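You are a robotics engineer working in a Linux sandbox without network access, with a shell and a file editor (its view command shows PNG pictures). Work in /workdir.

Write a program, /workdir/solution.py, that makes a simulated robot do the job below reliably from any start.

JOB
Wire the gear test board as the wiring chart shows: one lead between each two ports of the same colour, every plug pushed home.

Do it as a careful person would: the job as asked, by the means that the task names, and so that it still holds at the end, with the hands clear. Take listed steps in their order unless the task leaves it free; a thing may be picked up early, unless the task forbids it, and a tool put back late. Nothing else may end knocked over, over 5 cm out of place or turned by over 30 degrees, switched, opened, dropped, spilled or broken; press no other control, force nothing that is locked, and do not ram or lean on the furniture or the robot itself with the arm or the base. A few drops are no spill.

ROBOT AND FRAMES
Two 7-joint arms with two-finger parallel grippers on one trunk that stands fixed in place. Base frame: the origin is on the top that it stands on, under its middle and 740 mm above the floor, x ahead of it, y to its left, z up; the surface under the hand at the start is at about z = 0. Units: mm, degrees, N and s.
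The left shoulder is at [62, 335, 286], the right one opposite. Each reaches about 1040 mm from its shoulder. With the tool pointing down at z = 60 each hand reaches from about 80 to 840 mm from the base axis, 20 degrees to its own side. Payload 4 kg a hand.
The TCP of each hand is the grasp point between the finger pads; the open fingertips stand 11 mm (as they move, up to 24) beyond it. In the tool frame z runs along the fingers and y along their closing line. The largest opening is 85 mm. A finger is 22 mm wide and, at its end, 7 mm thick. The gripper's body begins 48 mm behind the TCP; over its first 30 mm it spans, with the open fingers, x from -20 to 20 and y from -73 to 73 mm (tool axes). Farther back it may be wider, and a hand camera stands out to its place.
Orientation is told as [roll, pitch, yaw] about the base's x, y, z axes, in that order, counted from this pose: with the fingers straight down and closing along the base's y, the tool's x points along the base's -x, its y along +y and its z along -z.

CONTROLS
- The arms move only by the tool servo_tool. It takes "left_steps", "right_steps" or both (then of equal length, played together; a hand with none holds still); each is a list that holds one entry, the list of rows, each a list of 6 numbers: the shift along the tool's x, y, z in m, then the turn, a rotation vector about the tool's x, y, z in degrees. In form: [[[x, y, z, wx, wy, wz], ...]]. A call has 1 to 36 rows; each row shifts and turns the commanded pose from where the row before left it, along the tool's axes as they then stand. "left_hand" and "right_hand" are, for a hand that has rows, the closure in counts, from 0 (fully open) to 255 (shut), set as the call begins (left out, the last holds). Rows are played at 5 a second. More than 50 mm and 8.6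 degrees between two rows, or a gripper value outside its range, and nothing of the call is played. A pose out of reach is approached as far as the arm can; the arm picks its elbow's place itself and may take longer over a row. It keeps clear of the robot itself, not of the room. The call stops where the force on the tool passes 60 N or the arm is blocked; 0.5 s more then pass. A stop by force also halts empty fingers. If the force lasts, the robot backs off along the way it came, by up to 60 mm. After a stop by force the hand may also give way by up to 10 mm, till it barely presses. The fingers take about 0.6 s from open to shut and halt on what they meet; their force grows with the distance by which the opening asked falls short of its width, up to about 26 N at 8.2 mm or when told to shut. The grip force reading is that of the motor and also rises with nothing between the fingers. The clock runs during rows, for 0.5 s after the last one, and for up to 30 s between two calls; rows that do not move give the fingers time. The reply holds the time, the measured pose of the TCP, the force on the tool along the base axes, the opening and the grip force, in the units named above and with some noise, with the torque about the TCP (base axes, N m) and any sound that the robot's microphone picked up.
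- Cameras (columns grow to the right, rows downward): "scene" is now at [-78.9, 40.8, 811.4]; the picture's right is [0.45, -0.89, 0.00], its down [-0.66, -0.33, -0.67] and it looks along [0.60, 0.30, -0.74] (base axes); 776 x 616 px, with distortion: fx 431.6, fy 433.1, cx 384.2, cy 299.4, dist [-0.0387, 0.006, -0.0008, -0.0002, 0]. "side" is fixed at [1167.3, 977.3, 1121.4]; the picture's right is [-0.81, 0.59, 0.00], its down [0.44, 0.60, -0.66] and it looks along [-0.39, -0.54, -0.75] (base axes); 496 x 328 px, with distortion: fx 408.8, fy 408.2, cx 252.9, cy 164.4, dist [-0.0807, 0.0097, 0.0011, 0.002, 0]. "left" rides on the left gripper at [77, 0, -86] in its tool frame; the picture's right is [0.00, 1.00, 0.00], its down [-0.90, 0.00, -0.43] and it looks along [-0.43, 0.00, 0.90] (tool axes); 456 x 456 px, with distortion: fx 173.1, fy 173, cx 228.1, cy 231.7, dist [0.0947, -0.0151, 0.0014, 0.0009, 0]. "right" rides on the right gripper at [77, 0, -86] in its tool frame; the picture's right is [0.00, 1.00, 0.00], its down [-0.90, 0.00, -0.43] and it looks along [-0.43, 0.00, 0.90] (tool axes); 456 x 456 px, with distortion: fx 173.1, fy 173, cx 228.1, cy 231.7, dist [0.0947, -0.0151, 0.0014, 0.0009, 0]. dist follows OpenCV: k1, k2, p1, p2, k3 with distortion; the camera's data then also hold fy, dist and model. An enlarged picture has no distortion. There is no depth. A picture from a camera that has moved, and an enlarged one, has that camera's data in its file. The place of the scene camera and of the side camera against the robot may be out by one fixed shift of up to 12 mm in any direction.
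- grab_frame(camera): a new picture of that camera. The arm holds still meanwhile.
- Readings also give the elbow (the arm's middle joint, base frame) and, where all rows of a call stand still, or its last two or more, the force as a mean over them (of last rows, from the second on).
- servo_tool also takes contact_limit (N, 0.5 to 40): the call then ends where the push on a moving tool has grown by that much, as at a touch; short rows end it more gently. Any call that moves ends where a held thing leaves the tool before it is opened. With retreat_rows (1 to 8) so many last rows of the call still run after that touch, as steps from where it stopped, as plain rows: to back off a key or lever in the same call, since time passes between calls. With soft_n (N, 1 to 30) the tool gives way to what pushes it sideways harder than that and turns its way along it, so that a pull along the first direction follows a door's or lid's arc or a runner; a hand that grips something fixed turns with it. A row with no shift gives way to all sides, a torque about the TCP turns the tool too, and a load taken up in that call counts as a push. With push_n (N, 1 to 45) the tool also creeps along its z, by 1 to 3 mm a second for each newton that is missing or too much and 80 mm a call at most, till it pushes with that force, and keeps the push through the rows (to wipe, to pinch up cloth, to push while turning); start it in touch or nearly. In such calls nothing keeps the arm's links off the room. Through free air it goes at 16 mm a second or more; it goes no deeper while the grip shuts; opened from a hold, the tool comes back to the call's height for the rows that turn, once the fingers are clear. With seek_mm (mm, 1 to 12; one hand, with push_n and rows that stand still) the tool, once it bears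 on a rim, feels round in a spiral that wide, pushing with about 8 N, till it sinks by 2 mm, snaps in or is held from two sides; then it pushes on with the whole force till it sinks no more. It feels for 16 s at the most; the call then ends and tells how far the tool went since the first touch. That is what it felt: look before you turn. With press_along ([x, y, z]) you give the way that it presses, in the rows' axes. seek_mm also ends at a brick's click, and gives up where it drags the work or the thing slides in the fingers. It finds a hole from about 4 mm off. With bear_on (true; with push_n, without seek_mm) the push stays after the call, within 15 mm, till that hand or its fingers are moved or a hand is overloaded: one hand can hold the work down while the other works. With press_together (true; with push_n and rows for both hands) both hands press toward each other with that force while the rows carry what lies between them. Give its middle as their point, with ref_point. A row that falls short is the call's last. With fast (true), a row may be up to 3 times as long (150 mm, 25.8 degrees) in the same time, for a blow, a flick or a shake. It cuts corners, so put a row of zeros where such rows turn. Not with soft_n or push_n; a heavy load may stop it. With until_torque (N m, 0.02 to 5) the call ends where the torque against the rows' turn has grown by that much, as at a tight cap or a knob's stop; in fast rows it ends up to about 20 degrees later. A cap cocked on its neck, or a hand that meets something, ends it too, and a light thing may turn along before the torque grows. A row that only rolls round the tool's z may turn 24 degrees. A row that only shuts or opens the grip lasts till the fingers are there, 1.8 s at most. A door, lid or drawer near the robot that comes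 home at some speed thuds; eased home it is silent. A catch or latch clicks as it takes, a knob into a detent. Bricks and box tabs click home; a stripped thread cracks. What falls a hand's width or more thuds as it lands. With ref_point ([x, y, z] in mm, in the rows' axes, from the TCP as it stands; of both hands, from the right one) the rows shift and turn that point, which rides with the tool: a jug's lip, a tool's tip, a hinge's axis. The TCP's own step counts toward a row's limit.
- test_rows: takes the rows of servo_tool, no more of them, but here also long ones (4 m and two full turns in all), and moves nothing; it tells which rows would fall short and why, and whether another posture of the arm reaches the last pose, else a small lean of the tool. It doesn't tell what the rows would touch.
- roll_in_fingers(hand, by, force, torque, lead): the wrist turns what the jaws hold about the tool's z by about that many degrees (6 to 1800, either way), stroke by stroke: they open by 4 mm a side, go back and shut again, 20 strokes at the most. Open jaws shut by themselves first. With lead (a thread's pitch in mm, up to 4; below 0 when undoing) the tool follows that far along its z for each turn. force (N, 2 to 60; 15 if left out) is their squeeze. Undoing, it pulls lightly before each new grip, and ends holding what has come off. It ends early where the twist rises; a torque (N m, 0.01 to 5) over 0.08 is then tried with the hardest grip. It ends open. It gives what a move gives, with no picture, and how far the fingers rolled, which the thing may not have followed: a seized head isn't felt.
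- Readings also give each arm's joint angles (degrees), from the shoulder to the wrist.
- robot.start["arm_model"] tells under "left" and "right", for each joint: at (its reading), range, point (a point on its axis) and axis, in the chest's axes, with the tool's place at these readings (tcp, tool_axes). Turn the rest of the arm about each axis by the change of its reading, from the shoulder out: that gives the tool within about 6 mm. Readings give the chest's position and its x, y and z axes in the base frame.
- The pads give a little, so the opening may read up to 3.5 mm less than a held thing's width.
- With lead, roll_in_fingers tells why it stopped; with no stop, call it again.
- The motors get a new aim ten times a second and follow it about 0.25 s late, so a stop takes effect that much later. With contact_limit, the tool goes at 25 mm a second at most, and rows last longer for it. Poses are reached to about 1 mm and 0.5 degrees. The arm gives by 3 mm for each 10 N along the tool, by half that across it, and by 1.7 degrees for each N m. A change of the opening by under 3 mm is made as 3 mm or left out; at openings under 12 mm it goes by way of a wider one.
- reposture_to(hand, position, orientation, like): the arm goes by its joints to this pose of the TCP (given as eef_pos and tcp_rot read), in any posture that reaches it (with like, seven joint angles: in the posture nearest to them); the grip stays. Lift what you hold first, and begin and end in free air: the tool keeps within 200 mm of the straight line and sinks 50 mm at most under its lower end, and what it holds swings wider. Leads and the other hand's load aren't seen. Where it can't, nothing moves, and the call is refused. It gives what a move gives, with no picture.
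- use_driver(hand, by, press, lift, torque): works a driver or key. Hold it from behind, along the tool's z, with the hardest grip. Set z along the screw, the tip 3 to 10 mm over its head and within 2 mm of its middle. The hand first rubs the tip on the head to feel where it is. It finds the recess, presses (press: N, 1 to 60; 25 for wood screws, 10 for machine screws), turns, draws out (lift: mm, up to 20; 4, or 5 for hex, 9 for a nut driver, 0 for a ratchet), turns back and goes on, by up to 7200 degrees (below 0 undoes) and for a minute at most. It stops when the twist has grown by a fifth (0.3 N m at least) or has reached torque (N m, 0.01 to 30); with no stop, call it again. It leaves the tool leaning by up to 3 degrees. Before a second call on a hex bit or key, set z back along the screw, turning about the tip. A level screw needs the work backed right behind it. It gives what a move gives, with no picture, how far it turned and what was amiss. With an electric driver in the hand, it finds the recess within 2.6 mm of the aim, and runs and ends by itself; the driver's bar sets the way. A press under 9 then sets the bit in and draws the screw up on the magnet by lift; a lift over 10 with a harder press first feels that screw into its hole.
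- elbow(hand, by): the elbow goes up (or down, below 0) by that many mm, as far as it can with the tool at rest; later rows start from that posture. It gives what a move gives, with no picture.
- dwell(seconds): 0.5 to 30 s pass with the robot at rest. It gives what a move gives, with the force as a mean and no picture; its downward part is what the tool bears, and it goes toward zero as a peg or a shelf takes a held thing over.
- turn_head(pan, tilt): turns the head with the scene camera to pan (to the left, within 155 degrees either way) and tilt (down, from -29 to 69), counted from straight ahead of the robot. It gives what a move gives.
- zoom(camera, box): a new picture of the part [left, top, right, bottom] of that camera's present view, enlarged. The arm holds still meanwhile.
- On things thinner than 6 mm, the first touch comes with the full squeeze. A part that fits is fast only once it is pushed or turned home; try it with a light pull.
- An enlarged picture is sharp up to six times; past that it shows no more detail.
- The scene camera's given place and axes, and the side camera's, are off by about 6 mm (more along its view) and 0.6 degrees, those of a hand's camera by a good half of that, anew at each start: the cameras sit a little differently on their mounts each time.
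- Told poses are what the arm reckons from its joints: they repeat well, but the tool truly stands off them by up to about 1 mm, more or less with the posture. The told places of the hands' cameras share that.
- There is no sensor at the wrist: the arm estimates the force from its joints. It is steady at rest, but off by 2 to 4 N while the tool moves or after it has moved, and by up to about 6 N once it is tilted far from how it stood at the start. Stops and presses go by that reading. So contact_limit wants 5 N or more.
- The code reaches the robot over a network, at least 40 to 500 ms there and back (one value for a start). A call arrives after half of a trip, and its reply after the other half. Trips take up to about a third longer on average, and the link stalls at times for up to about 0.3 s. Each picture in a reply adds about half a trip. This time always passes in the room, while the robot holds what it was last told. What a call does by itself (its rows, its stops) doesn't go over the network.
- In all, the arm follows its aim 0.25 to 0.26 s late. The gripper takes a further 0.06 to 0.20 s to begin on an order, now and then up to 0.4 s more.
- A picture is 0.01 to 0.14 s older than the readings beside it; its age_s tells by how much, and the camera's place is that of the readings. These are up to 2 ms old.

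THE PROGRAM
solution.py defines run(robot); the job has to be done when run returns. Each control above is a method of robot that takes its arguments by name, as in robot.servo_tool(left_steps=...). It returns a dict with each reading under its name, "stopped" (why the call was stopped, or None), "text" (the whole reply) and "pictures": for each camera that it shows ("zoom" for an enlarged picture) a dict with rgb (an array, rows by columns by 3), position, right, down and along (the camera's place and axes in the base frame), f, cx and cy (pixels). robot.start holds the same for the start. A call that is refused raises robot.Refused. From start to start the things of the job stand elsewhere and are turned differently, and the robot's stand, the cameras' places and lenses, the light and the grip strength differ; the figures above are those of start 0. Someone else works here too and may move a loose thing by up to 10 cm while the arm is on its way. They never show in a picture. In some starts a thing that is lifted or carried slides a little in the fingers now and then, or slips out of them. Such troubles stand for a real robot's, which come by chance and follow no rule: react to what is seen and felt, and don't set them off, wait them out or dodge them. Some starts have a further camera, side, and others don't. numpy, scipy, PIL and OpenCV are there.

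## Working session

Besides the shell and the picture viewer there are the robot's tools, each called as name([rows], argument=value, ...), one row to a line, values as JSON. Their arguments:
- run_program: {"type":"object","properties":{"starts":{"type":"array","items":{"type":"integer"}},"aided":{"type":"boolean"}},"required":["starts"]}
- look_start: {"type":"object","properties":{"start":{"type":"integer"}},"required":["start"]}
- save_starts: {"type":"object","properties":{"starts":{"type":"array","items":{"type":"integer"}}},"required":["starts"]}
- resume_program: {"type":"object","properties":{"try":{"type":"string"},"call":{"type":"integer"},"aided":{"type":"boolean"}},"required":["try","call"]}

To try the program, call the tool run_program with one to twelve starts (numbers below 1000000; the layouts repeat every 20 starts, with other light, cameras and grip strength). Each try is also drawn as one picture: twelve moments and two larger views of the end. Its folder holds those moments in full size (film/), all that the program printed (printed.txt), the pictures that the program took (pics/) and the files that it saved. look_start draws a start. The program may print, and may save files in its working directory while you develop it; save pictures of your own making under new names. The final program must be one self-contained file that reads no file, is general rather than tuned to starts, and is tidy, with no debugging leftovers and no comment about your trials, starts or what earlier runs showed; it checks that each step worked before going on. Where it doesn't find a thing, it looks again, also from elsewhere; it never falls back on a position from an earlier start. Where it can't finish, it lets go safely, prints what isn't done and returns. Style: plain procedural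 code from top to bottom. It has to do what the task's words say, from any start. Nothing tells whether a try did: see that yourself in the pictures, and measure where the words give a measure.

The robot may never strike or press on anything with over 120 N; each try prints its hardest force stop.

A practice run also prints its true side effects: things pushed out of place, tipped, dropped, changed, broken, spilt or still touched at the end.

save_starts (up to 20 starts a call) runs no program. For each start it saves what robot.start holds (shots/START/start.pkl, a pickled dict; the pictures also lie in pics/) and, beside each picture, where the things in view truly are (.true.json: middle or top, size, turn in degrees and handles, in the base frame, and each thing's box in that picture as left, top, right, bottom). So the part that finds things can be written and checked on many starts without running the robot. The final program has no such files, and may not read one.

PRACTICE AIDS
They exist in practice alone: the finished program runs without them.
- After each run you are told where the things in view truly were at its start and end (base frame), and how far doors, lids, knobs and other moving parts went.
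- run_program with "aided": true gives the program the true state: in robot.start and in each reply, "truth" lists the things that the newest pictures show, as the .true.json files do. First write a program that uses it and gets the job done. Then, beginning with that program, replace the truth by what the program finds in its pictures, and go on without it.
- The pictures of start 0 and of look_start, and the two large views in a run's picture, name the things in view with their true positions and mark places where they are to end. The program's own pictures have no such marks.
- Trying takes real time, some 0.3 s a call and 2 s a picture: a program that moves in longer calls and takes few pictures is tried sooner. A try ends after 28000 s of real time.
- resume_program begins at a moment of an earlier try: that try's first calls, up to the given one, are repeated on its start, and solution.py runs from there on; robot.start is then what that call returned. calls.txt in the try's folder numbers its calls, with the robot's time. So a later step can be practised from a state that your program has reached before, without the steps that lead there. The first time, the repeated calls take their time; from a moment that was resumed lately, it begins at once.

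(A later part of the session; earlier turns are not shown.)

```bash
cd /workdir && ls && wc -l src/*.py && cat src/a_head.py src/b_vision.py
```

```text
base.py
build.py
dev.py
mont.py
pics
ringfit.py
runs
shots
shots.py
solution.py
src
start0
surv.py
tv.py
v
   47 src/a_head.py
  258 src/b_vision.py
  202 src/c_motion.py
  162 src/d_survey.py
  384 src/e_handle.py
   44 src/z_debug.py
 1097 total
"""Wire the gear test board: one lead between each two ports of the same colour.

Lengths are in mm, angles in degrees, places in the robot's base frame.
"""
import itertools
from types import SimpleNamespace

import cv2
import numpy as np
from scipy.ndimage import map_coordinates
from scipy.optimize import least_squares, minimize
from scipy.spatial.transform import Rotation

# The board: its ports stand in one row on an upright face that looks away from the robot.
PORT_SPACING = np.array([0, 55, 87, 142, 174, 206, 261, 316, 348, 403, 458, 490, 522, 554, 609, 664.0])
PORT_HEIGHT = 30.0
RING_RADIUS = 10.6

# A lead: pin, white barrel and black boot at either end of a black cable.
PLUG_RADIUS = 5.5
BARREL_HALF = 13.0
PLUG_HALF = 23.0
SEAT_GAP = 0.6  # between the face and the barrel of a plug that is home
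CABLE_RADIUS = 1.5
CABLE_LENGTH = 290.0

# The robot.
HANDS = ("left", "right")
SHOULDER = {"left": np.array([62.0, 335.0, 286.0]), "right": np.array([62.0, -335.0, 286.0])}
UPPER_ARM, FOREARM, WRIST_TO_TCP = 421.0, 314.4, 309.5
JOINT_STIFFNESS = np.array([3750.0] * 4 + [237.0] * 3)  # N m per radian
FINGERTIP = 23.8  # how far the nearly shut fingers reach beyond the TCP
FINGER_HALF, FINGER_THICKNESS = 11.0, 7.0
FINGER_SLOPE = 0.06  # the fingertips stay more than this far below the middle of a hand camera's picture
CAMERA_PLACE = np.array([77.0, 0.0, -86.0])
CAMERA_AXES = np.array([[0.0, 1.0, 0.0], [-0.903, 0.0, -0.43], [-0.43, 0.0, 0.903]]).T
# The hand's outline, as the corners of cross-sections (tool z, half width in x, in y) and of its camera.
HAND_OUTLINE = np.array(
    [(i * x, j * y, z) for i in (-1, 1) for j in (-1, 1) for z, x, y in
     ((22, 11, 20), (-10, 12, 38), (-48, 20, 66), (-78, 28, 66), (-120, 36, 40), (-170, 42, 42), (-220, 65, 65))]
    + [CAMERA_PLACE + corner for corner in itertools.product((-25, 25), repeat=3)])

LOOK_HEIGHT = 120.0  # of the TCP, for a close look and for moves with the hand empty
CARRY_HEIGHT = 75.0
PUSH_LIMIT = 40.0  # N

UP = np.array([0.0, 0.0, 1.0])


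# ---------------------------------------------------------------- cameras

def heading(angle):
    """The level unit vector at an angle from the base's x axis."""
    angle = np.radians(angle)
    return np.stack([np.cos(angle), np.sin(angle), 0 * angle], -1)


def wrap(angle):
    return (angle + 180.0) % 360.0 - 180.0


def make_view(picture, mount):
    """A picture with its camera's pose, corrected by the mount's turn and shift."""
    told = Rotation.from_matrix(np.array([picture[k] for k in ("right", "down", "along")], float).T).as_matrix()
    return SimpleNamespace(
        picture=picture, rgb=np.asarray(picture["rgb"], np.float32), f=picture["f"],
        middle=np.array([picture["cx"], picture["cy"]]), finger_row=picture["cy"] + FINGER_SLOPE * picture["f"],
        eye=np.array(picture["position"], float) + told @ mount[3:],
        axes=told @ Rotation.from_rotvec(mount[:3], degrees=True).as_matrix())


def project(view, points):
    local = (np.asarray(points, float) - view.eye) @ view.axes
    return view.middle + view.f * local[..., :2] / np.maximum(local[..., 2:], 1e-3)


def in_picture(view, pixels, margin=1.0):
    return ((pixels > margin) & (pixels < np.array(view.rgb.shape[1::-1]) - 1 - margin)).all(-1)


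def colours_at(view, points):
    """The picture's colours at a table of points, and which of them it shows."""
    pixels = project(view, points).astype(np.float32)
    rgb = cv2.remap(view.rgb, pixels[..., 0], pixels[..., 1], cv2.INTER_LINEAR, borderMode=cv2.BORDER_REPLICATE)
    return rgb, in_picture(view, pixels)


def slide_to_height(eye, points, height):
    """Where the sight lines from the eye through the points reach a height."""
    points = np.asarray(points, float)
    return eye + (points - eye) * (height - eye[2]) / (points[..., 2:] - eye[2])


def level_grid(corner, size, height, scale=1.0):
    x, y = np.meshgrid(np.arange(0, size[0], 1 / scale), np.arange(0, size[1], 1 / scale), indexing="ij")
    return np.stack([x + corner[0], y + corner[1], np.full_like(x, height)], -1)


def disc(diameter):
    return cv2.getStructuringElement(cv2.MORPH_ELLIPSE, (int(diameter) | 1,) * 2)


# ---------------------------------------------------------------- the board

def make_board(x, y, z, yaw):
    origin, out, along = np.array([x, y, z]), heading(yaw), heading(yaw + 90)
    return SimpleNamespace(origin=origin, yaw=yaw, out=out, along=along, ports=origin + PORT_SPACING[:, None] * along)


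def spot_board(views):
    """The board's rough pose from the row of coloured rings, or None."""
    corner, size = (300, -500), (500, 1400)
    grid = level_grid(corner, size, PORT_HEIGHT)
    rings = np.zeros(size, np.float32)
    for view in views:
        rgb, shown = colours_at(view, grid)
        chroma = cv2.blur(rgb.max(-1) - rgb.min(-1), (2, 3))
        inner = np.minimum(np.roll(chroma, 7, 1), np.roll(chroma, -7, 1))
        outer = np.maximum(np.roll(chroma, 15, 1), np.roll(chroma, -15, 1))
        rings = np.maximum(rings, np.clip((inner - outer) / 35, 0, 1) * shown)
    rings = cv2.GaussianBlur(rings, (0, 0), 1.5)
    best = (0.0,)
    for yaw in np.arange(-15, 15.01, 0.5):
        shifts = np.rint(PORT_SPACING[:, None] * heading(yaw + 90)[:2]).astype(int)
        total = sum(np.roll(rings, -shift, (0, 1)) for shift in shifts)
        i, j = np.unravel_index(total.argmax(), size)
        best = max(best, (total[i, j], corner[0] + i, corner[1] + j, yaw))
    return make_board(best[1], best[2], PORT_HEIGHT, best[3]) if best[0] > 5 else None


def fit_ring(view, centre, board):
    """The middle of a port's ring in the board's face and the ring's colour, or None."""
    angles = np.linspace(0, 2 * np.pi, 72, endpoint=False)
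    unit = np.stack([np.cos(angles), np.sin(angles)], -1)
    spokes = unit @ np.array([board.along, UP])
    radius = RING_RADIUS
    for span in (4.5, 4.5, 2.5, 1.5):
        radii = np.arange(radius - span, radius + span, 0.1)
        profiles, shown = colours_at(view, centre + spokes[:, None] * radii[:, None])
        if not shown.all():
            return None
        colour = np.median(colours_at(view, centre + 7.3 * spokes[None])[0][0], 0)
        face = np.median(profiles[:, -1], 0)
        contrast = np.linalg.norm(colour - face)
        if contrast < 25:
            return None
        share = (profiles - face) @ (colour - face) / contrast ** 2
        edge = []
        for k in np.flatnonzero(np.linalg.norm(profiles[:, -1] - face, axis=1) < 0.3 * contrast):
            for j in np.flatnonzero((share[k, :-1] >= 0.5) & (share[k, 1:] < 0.5))[-1:]:
                edge.append(unit[k] * (radii[j] + 0.1 * (share[k, j] - 0.5) / (share[k, j] - share[k, j + 1])))
        if len(edge) < 25:
            return None
        fit = least_squares(lambda c: np.linalg.norm(edge - c[:2], axis=1) - c[2], [0, 0, radius],
                            loss="soft_l1", f_scale=0.1)
        centre = centre + fit.x[0] * board.along + fit.x[1] * UP
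        radius = float(np.clip(fit.x[2], RING_RADIUS - 1, RING_RADIUS + 1))
    return (centre, colour) if len(edge) > 45 and np.median(abs(fit.fun)) < 0.2 else None


def cheapest_pairing(cost, items):
    """The way of pairing up the items with the lowest total cost: (total, pairs)."""
    best = [np.inf, []]
    floor = {i: min((cost[i][j] for j in items if j != i), default=0) / 2 for i in items}

    def extend(rest, total, pairs):
        if not rest:
            best[:] = total, pairs
            return
        for mate in sorted(rest[1:], key=lambda j: cost[rest[0]][j]):
            others = [i for i in rest[1:] if i != mate]
            subtotal = total + cost[rest[0]][mate]
            if subtotal + sum(floor[i] for i in others) < best[0] - 1e-6:
                extend(others, subtotal, pairs + [(rest[0], mate)])

    extend(sorted(items, key=floor.get), 0.0, [])
    return best


# ---------------------------------------------------------------- the leads

def table_map(views, board, corner, size, scale):
    """The table from above, at the plugs' height: how dark, how black (cable, boot) and how white (barrel)."""
    grid = level_grid(corner, size, PLUG_RADIUS, scale)
    in_front = (grid - board.origin) @ board.out > 9
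    layers, weight = np.zeros((3,) + in_front.shape, np.float32), np.zeros(in_front.shape, np.float32)
    for view in views:
        rgb, shown = colours_at(view, grid)
        shown &= in_front & (project(view, grid)[..., 1] < view.finger_row)
        if not shown.any():
            continue
        rgb[~shown] = np.median(rgb[shown], 0)
        ground = cv2.medianBlur(rgb.astype(np.uint8), int(45 * scale) | 1) + np.float32(1)
        red, blue = rgb[..., 0] + 1, rgb[..., 2] + 1
        shade = red / cv2.morphologyEx(red, cv2.MORPH_CLOSE, disc(15 * scale))
        greyer = blue / red - ground[..., 2] / ground[..., 0]
        dark = (0.75 - shade) / 0.4
        black = np.minimum(dark, np.maximum((greyer - 0.02) / 0.15, (0.3 - shade) / 0.1))
        white = np.minimum((greyer - 0.05) / 0.17, (blue / ground[..., 2] - 0.75) / 0.4)
        trust = np.minimum(cv2.distanceTransform(shown.astype(np.uint8), cv2.DIST_L2, 3), 10 * scale)
        layers += trust * np.clip([dark, black, white], 0, 1)
        weight += trust
    dark, black, white = layers / np.maximum(weight, 1e-3)
    line = np.where((weight > 0) | ~in_front, np.minimum(cv2.GaussianBlur(dark, (0, 0), 0.7 * scale) / 0.8, 1), 0.55)
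    return SimpleNamespace(dark=dark, black=black, white=white, line=line,
                           corner=np.array(corner[:2], float), scale=scale, eye=views[0].eye)


def read_map(table, layer, points):
    cells = (np.asarray(points)[..., :2] - table.corner) * table.scale
    return map_coordinates(layer, np.moveaxis(cells, -1, 0), order=1)


def plug_points(places, yaws, along, across):
    """Points of plugs: along counts from the barrel's middle toward the boot."""
    along, across = (v.ravel()[:, None] for v in np.meshgrid(along, across))
    yaws = np.asarray(yaws, float)[..., None]
    return np.asarray(places)[..., None, :2] + along * heading(yaws)[..., :2] + across * heading(yaws + 90)[..., :2]


def plug_likeness(table, places, yaws, step=4.0):
    """How much the map looks like a plug at these places, with its boot toward these yaws."""
    def mean(layer, along, across):
        return read_map(table, layer, plug_points(places, yaws, along, across)).mean(-1)

    length = np.arange(-12, 12.1, step)
    barrel = mean(table.white, length, [-4.6, -2.5, 0, 2.5, 4.6])
    flanks = mean(table.white, length, [-6.6, 6.6])
    ends = mean(table.white, [-14.5, 14.5], [-4.5, -3, 3, 4.5])
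    boot = mean(table.dark, [14.5, 16, 17.5], [-2.5, 0, 2.5]) + mean(table.dark, [19, 21], [-1.2, 1.2])
    return barrel - 0.35 * flanks - 0.35 * ends + 0.25 * boot


def settle_plug(table, place, yaw):
    """The best fit near a rough one."""
    start = np.array([place[0], place[1], yaw])
    fit = minimize(lambda v: -plug_likeness(table, v[:2], v[2], 2.0), start, method="Nelder-Mead",
                   options=dict(initial_simplex=start + np.vstack([np.zeros(3), np.diag([1.5, 1.5, 5])]), xatol=0.05))
    place, axis = np.array([fit.x[0], fit.x[1], PLUG_RADIUS]), heading(fit.x[2])
    # The barrel's ends are seen by their upper rims, which seem shifted away from the camera.
    seen = place.copy()
    place += axis * 0.8 * PLUG_RADIUS * ((table.eye - place) @ axis) / (table.eye[2] - PLUG_RADIUS)
    return SimpleNamespace(place=place, seen=seen, yaw=wrap(fit.x[2]), likeness=-fit.fun)


def find_plugs(table):
    """The plugs that lie on the table."""
    white = cv2.morphologyEx((table.white > 0.5).astype(np.uint8), cv2.MORPH_CLOSE, disc(5 * table.scale))
    stride = max(1, int(table.scale))
    core = cv2.erode(white, disc(5 * table.scale))[::stride, ::stride]
    near_dark = cv2.dilate(table.dark, np.ones((int(33 * table.scale),) * 2))[::stride, ::stride] > 0.7
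    places = np.argwhere((core > 0) & near_dark) * stride / table.scale + table.corner
    places = places[::1 + len(places) // 6000]
    if not len(places):
        return []
    yaws = np.arange(-180, 180, 10.0)
    scores = np.array([plug_likeness(table, places, np.full(len(places), yaw), 6.0) for yaw in yaws])
    best, turn = scores.max(0), yaws[scores.argmax(0)]
    plugs = []
    while best.max() > 0.6:
        k = best.argmax()
        plug = settle_plug(table, places[k], turn[k])
        offsets = places - plug.seen[:2]
        best[(abs(offsets @ heading(plug.yaw)[:2]) < 20) & (abs(offsets @ heading(plug.yaw + 90)[:2]) < 7.5)] = 0
        best[k] = 0
        if plug.likeness > 0.92 and all(np.linalg.norm(plug.place - p.place) > 8 for p in plugs):
            plugs.append(plug)
    return plugs


def trace_cable(table, start, yaw, plugs):
    """Follow the dark line from a boot; gives {index of the plug it may end in: (cost, path)}."""
    step, beam = 4.0, 250
    turns = np.array([0, -4, 4, -9, 9, -15, 15, -23, 23.0])
    boots = np.array([p.place + PLUG_HALF * heading(p.yaw) for p in plugs]).reshape(-1, 3)
    boot_yaws = np.array([p.yaw for p in plugs])
    paths = np.array([[start + side * heading(yaw + 90)] for side in (0, -1, 1, -2.5, 2.5)])
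    yaws, costs, bends = np.full(len(paths), float(yaw)), np.zeros(len(paths)), np.zeros(len(paths))
    ends = {}
    for n in range(1, int((CABLE_LENGTH + 45) / step)):
        parents = np.repeat(np.arange(len(paths)), len(turns))
        turn = np.tile(turns, len(paths))
        yaws = yaws[parents] + turn
        tips = paths[parents, -1] + step * heading(yaws)
        tips[:, 2] = CABLE_RADIUS + (start[2] - CABLE_RADIUS) * (1 + np.cos(np.pi * min(n * step / 110, 1))) / 2
        seen = slide_to_height(table.eye, np.stack([tips, (tips + paths[parents, -1]) / 2]), PLUG_RADIUS)
        cover = np.maximum(read_map(table, table.line, seen), 0.6 * read_map(table, table.white, seen)).mean(0)
        costs = costs[parents] + 2 * (1 - cover) ** 2 + (turn / 28) ** 2 + ((turn - bends[parents]) / 30) ** 2
        order = np.argsort(costs)
        cells = np.rint(np.column_stack([tips[order, :2] / 1.5, yaws[order] / 8])).astype(int)
        keep = order[np.sort(np.unique(cells @ [1 << 24, 1 << 12, 1], return_index=True)[1])][:beam]
        paths = np.concatenate([paths[parents[keep]], tips[keep, None]], 1)
        yaws, costs, bends = yaws[keep], costs[keep], 0.5 * bends[parents[keep]] + 0.5 * turn[keep]
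        if n * step > CABLE_LENGTH - 70 and len(plugs):
            gaps = paths[:, -1, None, :2] - boots[:, :2]
            short = (gaps * heading(boot_yaws)[:, :2]).sum(-1)
            miss = np.hypot((gaps * heading(boot_yaws + 90)[:, :2]).sum(-1), np.maximum(abs(short) - step / 2, 0))
            askew = abs(wrap(yaws[:, None] + 180 - boot_yaws))
            excess = n * step + short - CABLE_LENGTH
            totals = costs[:, None] + (miss / 2) ** 2 + (askew / 20) ** 2 + 3 * np.log1p((excess / 6) ** 2) + (excess / 20) ** 2
            for j in np.flatnonzero(miss.min(0) < 10):
                k = totals[:, j].argmin()
                if totals[k, j] < ends.get(j, (np.inf,))[0]:
                    ends[j] = (totals[k, j], paths[k])
    return ends
```

```bash
cd /workdir && cat src/c_motion.py src/d_survey.py
```

```text
# ---------------------------------------------------------------- moving the arms

def tool_axes(yaw, lean=0.0):
    """Fingers down with the camera toward yaw; a lean above 0 tips the wrist toward the camera's side."""
    return Rotation.from_euler("ZYX", [yaw, lean, 0], degrees=True).as_matrix() * [1, -1, -1]


def tool_angles(axes):
    return Rotation.from_matrix(axes * [1, -1, -1]).as_euler("ZYX", degrees=True)


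def measured_pose(job, hand):
    turn = Rotation.from_euler("xyz", job.reading[hand + "_tcp_rot"], degrees=True)
    return np.array(job.reading[hand + "_eef_pos"], float), turn.as_matrix() * [-1, 1, -1]


def rows_through(pose, waypoints):
    """Servo rows from a pose through waypoints (place, axes, mm per row)."""
    place, axes = pose
    rows = []
    for goal, goal_axes, step in waypoints:
        angles, goal_angles = tool_angles(axes), tool_angles(goal_axes)
        count = int(np.ceil(max(np.linalg.norm(goal - place) / step, abs(goal_angles - angles).sum() / 8, 1)))
        for next_place, next_angles in zip(np.linspace(place, goal, count + 1)[1:],
                                           np.linspace(angles, goal_angles, count + 1)[1:]):
            next_axes = Rotation.from_euler("ZYX", next_angles, degrees=True).as_matrix() * [1, -1, -1]
            turn = Rotation.from_matrix(axes.T @ next_axes).as_rotvec(degrees=True)
            rows.append([float(v) for v in (*(next_place - place) @ axes / 1000, *turn)])
            place, axes = next_place, next_axes
    return rows


def grip_counts(opening):
    return int(np.clip(round(190 - (opening - 21.6) / 0.37), 0, 255)) if opening > 0 else 255


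def move(job, hand, waypoints, opening=None, loaded=False, **options):
    """Move a hand through waypoints; tells whether it went all the way without a stop."""
    rows = rows_through(job.aim[hand], waypoints)
    if opening is not None:
        options[hand + "_hand"] = grip_counts(opening)
    for first in range(0, len(rows), 36):
        job.reading = job.robot.servo_tool(**{hand + "_steps": [rows[first:first + 36]]}, **options)
        log_move(job, hand, waypoints[-1][0], len(rows))  #DBG
        if job.reading["stopped"]:
            job.aim[hand] = measured_pose(job, hand)
            return False
    (goal, goal_axes, _), (place, axes) = waypoints[-1], measured_pose(job, hand)
    miss = np.linalg.norm(place - goal)
    turn = Rotation.from_matrix(goal_axes.T @ axes).as_rotvec()
    # Rows count from the commanded pose; in free air the readings are let in to keep it from drifting.
    share = 0.0 if loaded else 1.0 if miss > 2.5 else 0.4
    job.aim[hand] = goal + share * (place - goal), goal_axes @ Rotation.from_rotvec(share * turn).as_matrix()
    return loaded or miss < 8


def set_fingers(job, hand, opening):
    return move(job, hand, [(*job.aim[hand], 1)] * 3, opening=opening, loaded=True)


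def lift(job, hand, height, step=25, **options):
    place, axes = job.aim[hand]
    return place[2] > height - 1 or move(job, hand, [(np.append(place[:2], height), axes, step)], **options)


def board_point(job, out, along, height):
    """The point so far in front of the board's face, so far along it from its first port, and so high."""
    return np.append((job.board.origin + out * job.board.out + along * job.board.along)[:2], height)


def board_coordinates(job, points):
    offsets = np.asarray(points) - job.board.origin
    return offsets @ job.board.out, offsets @ job.board.along


def arm_margin(job, hand, place, axes):
    """How many mm the arm has to spare at a pose: of its reach, and between its upper arm and the chart."""
    reach = place - WRIST_TO_TCP * axes[:, 2] - SHOULDER[hand]
    distance, level = np.linalg.norm(reach), np.linalg.norm(reach[:2])
    if distance > UPPER_ARM + FOREARM or abs(wrap(tool_angles(axes)[0] - np.degrees(np.arctan2(reach[1], reach[0])))) > 150:
        return -100.0
    rise = np.arctan2(reach[2], level) + np.arccos((UPPER_ARM ** 2 + distance ** 2 - FOREARM ** 2) / (2 * UPPER_ARM * distance))
    upper_arm = np.append(np.cos(rise) * reach[:2] / level, np.sin(rise))
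    chart_edge = np.linspace(board_point(job, -245, 60, 333), board_point(job, -245, 620, 333), 40) - SHOULDER[hand]
    gaps = chart_edge - np.clip(chart_edge @ upper_arm, 0, UPPER_ARM)[:, None] * upper_arm
    return min(716 - distance, np.linalg.norm(gaps, axis=1).min() - 60)


def hand_is_clear(job, place, axes):
    """Whether the hand at a pose keeps off the board, the gear parts on it, the chart and the next bench."""
    points = place + HAND_OUTLINE @ axes.T
    out, along = board_coordinates(job, points)
    on_board = (along > -45) & (along < 730)
    tops = np.max([60 * (on_board & (out < 4)), 115 * (on_board & (out < -4)),
                   190 * (on_board & (out < -22) & (along > 600)),
                   (on_board & (out < -90)) * (75 - 1.76 * (out + 90)), 300 * (along > 830)], axis=0)
    return not ((tops > 0) & (points[:, 2] < tops)).any()


def make_way(job, hand):
    """Take the other hand aside, so that this one can work in front of the board."""
    other = HANDS[hand == "left"]
    if job.working == other:
        lift(job, other, LOOK_HEIGHT + 40)
        aside = board_point(job, 50, 640, 340) if other == "left" else board_point(job, 30, -260, 340)
        move(job, other, [(aside, tool_axes(0), 45)])
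    job.working = hand


def go_to(job, hand, place, axes, opening=None):
    """Bring the empty hand to a pose in the free air in front of the board."""
    make_way(job, hand)
    lift(job, hand, LOOK_HEIGHT)
    return move(job, hand, [(place, axes, 40)], opening=opening)


def arm_give(job, hand, point, force):
    """The shift (mm) and turn (radians) by which the aim has to lead for the hand to push so at a point."""
    model = job.robot.start["arm_model"][hand]
    frame, shift = np.array(job.reading["chest axes"], float).T, np.array(job.reading["chest position"], float)
    tcp = measured_pose(job, hand)[0]
    give = np.zeros((2, 3))
    for pivot, axis, start, angle, stiffness in zip(model["point"], model["axis"], model["at"],
                                                    job.reading[hand + "_joint angles"], JOINT_STIFFNESS):
        pivot, axis = frame @ pivot + shift, frame @ axis
        twist = np.cross(axis, point - pivot) @ force / 1000 / stiffness
        give += twist * np.array([np.cross(axis, tcp - pivot), axis])
        turn = Rotation.from_rotvec(axis * (angle - start), degrees=True).as_matrix()
        frame, shift = turn @ frame, turn @ (shift - pivot) + pivot
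    return give


def take_view(job, hand, box):
    picture = job.robot.zoom(camera=hand, box=[int(v) for v in box])["pictures"]["zoom"]
    job.shots += 1  #DBG
    return make_view(picture, job.mount[hand])


def view_of(job, hand, point, half):
    """An enlarged picture round a point, half so many of the camera's pixels wide."""
    place, axes = measured_pose(job, hand)
    local = ((point - place) @ axes - CAMERA_PLACE) @ CAMERA_AXES
    camera = job.robot.start["pictures"][hand]
    pixel = np.array([camera["cx"], camera["cy"]]) + camera["f"] * local[:2] / local[2]
    pixel = np.clip(np.rint(pixel), half, np.array(camera["rgb"].shape[1::-1]) - half)
    return take_view(job, hand, [*(pixel - half), *(pixel + half)])


# ---------------------------------------------------------------- getting ready

def raise_arms(job):
    """Both hands go up and to their own sides, with the cameras outward and the elbows on top."""
    for hand in HANDS:
        place, axes = measured_pose(job, hand)
        climb = np.array([0, 0, 440 - place[2]]) @ axes / 1000
        job.reading = job.robot.servo_tool(**{hand + "_steps": [[[*map(float, climb / 8), 0, 0, 0]] * 8]})
    for hand, place in (("right", [470, -350, 440]), ("left", [520, 335, 440])):
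        job.reading = job.robot.reposture_to(hand=hand, position=place, orientation=[0, 0, 180], like=[0, 25, 0, 60, 0, 95, 0])
        job.aim[hand] = measured_pose(job, hand)


def find_board(job):
    for place in ([630, 260, 300], [680, 335, 250], [560, 150, 330], [540, 450, 350]):
        move(job, "left", [(np.array(place, float), tool_axes(0), 40)])
        job.board = spot_board([take_view(job, "left", [left, 90, left + 240, 330]) for left in (0, 216)])
        if job.board:
            return True
    return False


def calibrate(job, hand):
    """Fit the hand camera's mount and the board's pose to the port rings, seen from several sides."""
    stations = {"left": ((110, 590, 150, 0), (75, 520, 130, -40), (75, 470, 130, 40), (125, 330, 220, 0), (70, 215, 115, 0)),
                "right": ((75, -45, 130, -40), (105, 35, 150, 0), (60, 140, 125, 40), (60, 110, 115, 0))}[hand]
    sightings = []
    for out, along, height, yaw in stations:
        place, axes = board_point(job, out, along, height), tool_axes(job.board.yaw + yaw)
        if arm_margin(job, hand, place, axes) < 0 or not go_to(job, hand, place, axes, opening=90):
            continue
        view = view_of(job, hand, board_point(job, 0, along - out * np.tan(np.radians(yaw)), PORT_HEIGHT), 100)
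        for port, centre in enumerate(job.board.ports):
            ring = fit_ring(view, centre, job.board)
            if ring:
                sightings.append((view, port, project(view, ring[0])))
    if len(sightings) < 6:
        return False

    def errors(guess):
        board = make_board(*guess[6:])
        views = {id(view): make_view(view.picture, guess[:6]) for view, _, _ in sightings}
        misses = [(project(views[id(view)], board.ports[port]) - pixel) / view.f
                  * np.linalg.norm(board.ports[port] - view.eye) / 0.3 for view, port, pixel in sightings]
        return np.concatenate([np.ravel(misses), guess[:3] / 0.5, guess[3:6] / 4, [(guess[8] - PORT_HEIGHT) / 0.3]])

    fit = least_squares(errors, [*job.mount[hand], *job.board.origin, job.board.yaw], loss="soft_l1")
    job.mount[hand], job.board_for[hand] = fit.x[:6], make_board(*fit.x[6:])
    if hand == "left":
        job.board = job.board_for[hand]
    log("calib", hand, len(sightings), [p for _, p, _ in sightings], fit.x.round(2), "rms %.2f" % (0.3 * np.sqrt(np.mean(fit.fun[:-7] ** 2))))  #DBG
    return np.median(abs(fit.fun)) < 2


# ---------------------------------------------------------------- surveying and planning

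def overview(job):
    """Pictures of the ports and all the leads from one point high above; it differs after a poor survey."""
    out, along, height = ((100, 320, 345), (95, 240, 325), (95, 400, 345))[job.poor_surveys % 3]
    go_to(job, "left", board_point(job, out, along, height), tool_axes(job.board.yaw, -8), opening=90)
    return [take_view(job, "left", [left, 72, left + 184, 256]) for left in (0, 136, 272)]


def clearest_view(views, point):
    return min(views, key=lambda view: abs(project(view, point)[0] - view.rgb.shape[1] / 2))


def pair_ports(job, views):
    """The pairs of ports whose rings have the same colour."""
    across = np.array([-8.5, -7.5, -6.5, 6.5, 7.5, 8.5])[None, :, None] * job.board.along
    tints = []
    for centre in job.board.ports:
        colour = np.log(np.median(colours_at(clearest_view(views, centre), centre + across)[0][0], 0) + 25)
        tints.append(colour - colour.mean())
    cost = np.linalg.norm(np.array(tints)[:, None] - tints, axis=-1)
    pairs = sorted(tuple(sorted(pair)) for pair in cheapest_pairing(cost, range(len(tints)))[1])
    log("pairs", pairs, [round(cost[p], 2) for p in pairs], "next", np.sort(cost, 1)[:, 2].min().round(2))  #DBG
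    return pairs


def standing_out(view, board, port):
    """How far a plug in a port stands out beyond its seat, or None where the port is empty."""
    depths = np.arange(12, 48, 0.25)
    across = np.array([-1.5, 0, 1.5])[:, None, None] * board.along
    rgb, shown = colours_at(view, board.ports[port] + across + depths[:, None] * board.out)
    red, blue = rgb.mean(0)[:, 0], rgb.mean(0)[:, 2]
    edge = 28 + int(np.argmax([blue[k - 10:k].mean() - blue[k:k + 10].mean() for k in range(28, len(depths) - 28)]))
    barrel, boot = np.median(blue[edge - 28:edge - 4]), np.median(red[edge + 6:edge + 28])
    if not shown.all() or barrel < 2 * boot or barrel < 0.66 * np.median(red[edge - 28:edge - 4]):
        return None
    # The boot hides the barrel's end up to its own upper edge.
    end = slide_to_height(view.eye, board.ports[port] + depths[edge] * board.out, board.origin[2] + 3.8)
    return (end - board.origin) @ board.out - 2 * BARREL_HALF - SEAT_GAP


def same_plug(one, other, distance=6, turn=15):
    return np.linalg.norm(one.place - other.place) < distance and abs(wrap(one.yaw - other.yaw)) < turn


def loose_plugs(job, table):
    """The plugs in a map, without those in the ports and without what lies beyond the table's edge."""
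    ported = [job.board.ports[port] + out * job.board.out for port in job.seated | job.unseated for out in (8, 14, 20, 25)]
    ported = slide_to_height(table.eye, np.reshape(ported, (-1, 3)), PLUG_RADIUS)
    return [plug for plug in find_plugs(table) if board_coordinates(job, plug.place)[0] < 310
            and not (np.linalg.norm(ported - plug.seen, axis=1) < 6).any()]


def survey(job, views):
    """The loose leads as pairs of plugs, and the loose ends of half-wired leads as {port they go to: plug}."""
    table = job.table = table_map(views, job.board, board_point(job, -20, -180, 0), (400, 960), 1.0)
    plugs, taken = loose_plugs(job, table), job.seated | job.unseated
    anchors = [port for port in taken if job.partner[port] not in taken]
    if len(plugs) + len(taken) != len(job.partner):
        job.poor_surveys += 1
    traces = [trace_cable(table, plug.place + PLUG_HALF * heading(plug.yaw), plug.yaw, plugs) for plug in plugs]
    traces += [trace_cable(table, job.board.ports[port] + (BARREL_HALF + PLUG_HALF) * job.board.out, job.board.yaw, plugs)
               for port in anchors]
    # One more item stands in for an end that is not seen.
    count = len(traces) + len(traces) % 2
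    cost = np.full((count, count), 40.0)
    for i, ends in enumerate(traces):
        for j, (value, _) in ends.items():
            back = traces[j].get(i, (40.0,))[0] if i < len(plugs) else value
            cost[i, j] = cost[j, i] = min((min(value, 40) + min(back, 40)) / 2, min(value, back) + 4)
    for (i, one), (j, other) in itertools.permutations(enumerate(plugs), 2):
        gap = other.place - one.place
        if abs(wrap(one.yaw - other.yaw)) < 8 and abs(gap @ heading(one.yaw)) < 6 and 32 < np.linalg.norm(gap) < 44:
            cost[i, j] -= 4
        if any(same_plug(one, a) and same_plug(other, b) for lead in job.leads for a, b in (lead, lead[::-1])):
            cost[i, j] -= 4
    leads, tails = [], {}
    for i, j in (sorted(pair) for pair in cheapest_pairing(cost, range(count))[1]):
        if j < len(plugs) and cost[i, j] < 38:
            plugs[i].cable = traces[i][j][1] if j in traces[i] else traces[j][i][1][::-1] if i in traces[j] else None
            plugs[j].cable = None if plugs[i].cable is None else plugs[i].cable[::-1]
            leads.append((plugs[i], plugs[j]))
        elif i < len(plugs) <= j < len(traces) and cost[i, j] < 38:
            plugs[i].cable = traces[j][i][1][::-1]
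            tails[job.partner[anchors[j - len(plugs)]]] = plugs[i]
    log_survey(job, views, table, plugs, anchors, cost, leads, tails)  #DBG
    job.leads, job.plugs = leads, plugs
    return leads, tails


def loop_line(job, pair):
    """Roughly where the cable of a wired pair of ports will run, seen from above."""
    first, last = PORT_SPACING[list(pair)]
    turn = np.linspace(0, np.pi, 40)
    out = 36 + (140 - 0.2 * (last - first)) * np.sin(turn) ** 0.8
    along = (first + last) / 2 - (last - first) / 2 * np.sign(np.cos(turn)) * abs(np.cos(turn)) ** 0.6
    return job.board.origin + out[:, None] * job.board.out + along[:, None] * job.board.along


def crowding(plug, line, room):
    """From 0 to 1, how close a line of points comes to a plug's barrel."""
    if line is None:
        return 0.0
    offsets = line[:, :2] - plug.place[:2]
    gaps = np.hypot(np.maximum(abs(offsets @ heading(plug.yaw)[:2] - 3) - 12, 0), offsets @ heading(plug.yaw + 90)[:2])
    return float(np.clip((room - gaps.min()) / (0.6 * room), 0, 1))


def plug_line(plug):
    return plug.place + np.linspace(-PLUG_HALF, PLUG_HALF, 9)[:, None] * heading(plug.yaw)


def plan_next(job, leads):
    """The lead and pair of ports to wire next, in an order that drags little and keeps loose plugs uncovered."""
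    pairs = [pair for pair in job.pairs if not set(pair) & (job.seated | job.unseated)]
    loops = [loop_line(job, pair) for pair in pairs]
    own = np.zeros((len(leads), len(pairs)))
    covers = np.zeros((len(pairs), len(leads)))
    blocks = np.zeros((len(leads), len(leads)))
    for i, lead in enumerate(leads):
        middle = np.mean([board_coordinates(job, plug.place)[1] for plug in lead])
        for k, pair in enumerate(pairs):
            own[i, k] = ((middle - PORT_SPACING[list(pair)].mean()) / 70) ** 2
            covers[k, i] = 4 * sum(crowding(plug, loops[k], 32) for plug in lead)
        for j, other in enumerate(leads):
            if j != i:
                blocks[i, j] = sum(3 * crowding(plug, other[0].cable, 16)
                                   + 3 * sum(crowding(plug, plug_line(near), 24) for near in other) for plug in lead)
    setbacks = [3 * sum(same_plug(plug, failed, 15, 30) for plug in lead for failed in job.setbacks) for lead in leads]
    known = {}

    def cheapest(left, open_pairs):
        if not left or not open_pairs:
            return 0.0, None, None
        if (left, open_pairs) not in known:
            options = []
            covered = covers[:, left].sum(1)
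            for i in left:
                blocked = blocks[i, left].sum() + setbacks[i] * (len(left) == len(leads))
                rest = tuple(j for j in left if j != i)
                for k in open_pairs:
                    later = cheapest(rest, tuple(m for m in open_pairs if m != k))[0]
                    options.append((own[i, k] + covered[k] - covers[k, i] + blocked + 0.98 * later, i, k))
            known[left, open_pairs] = min(options)
        return known[left, open_pairs]

    total, i, k = cheapest(tuple(range(len(leads))), tuple(range(len(pairs))))
    log("plan total %.1f own %.1f" % (total, own[i, k]), "pair", pairs[k])  #DBG
    return leads[i], pairs[k]


def first_plug(job, lead, pair):
    """Which plug of a lead goes first, and to which port of the pair, so that its cable does not cover the other."""
    ends = sorted(lead, key=lambda plug: board_coordinates(job, plug.place)[1])
    options = []
    for plug, mate, port, side in ((ends[0], ends[1], pair[0], -1), (ends[1], ends[0], pair[1], 1)):
        away = side * (PORT_SPACING[port] - board_coordinates(job, mate.place)[1])
        failures = sum(same_plug(plug, failed, 15, 30) for failed in job.setbacks)
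        options.append((max(35 - away, 0) + 0.2 * max(away - 100, 0) + 60 * failures, port, plug))
    return min(options, key=lambda option: option[:2])[:0:-1]
```

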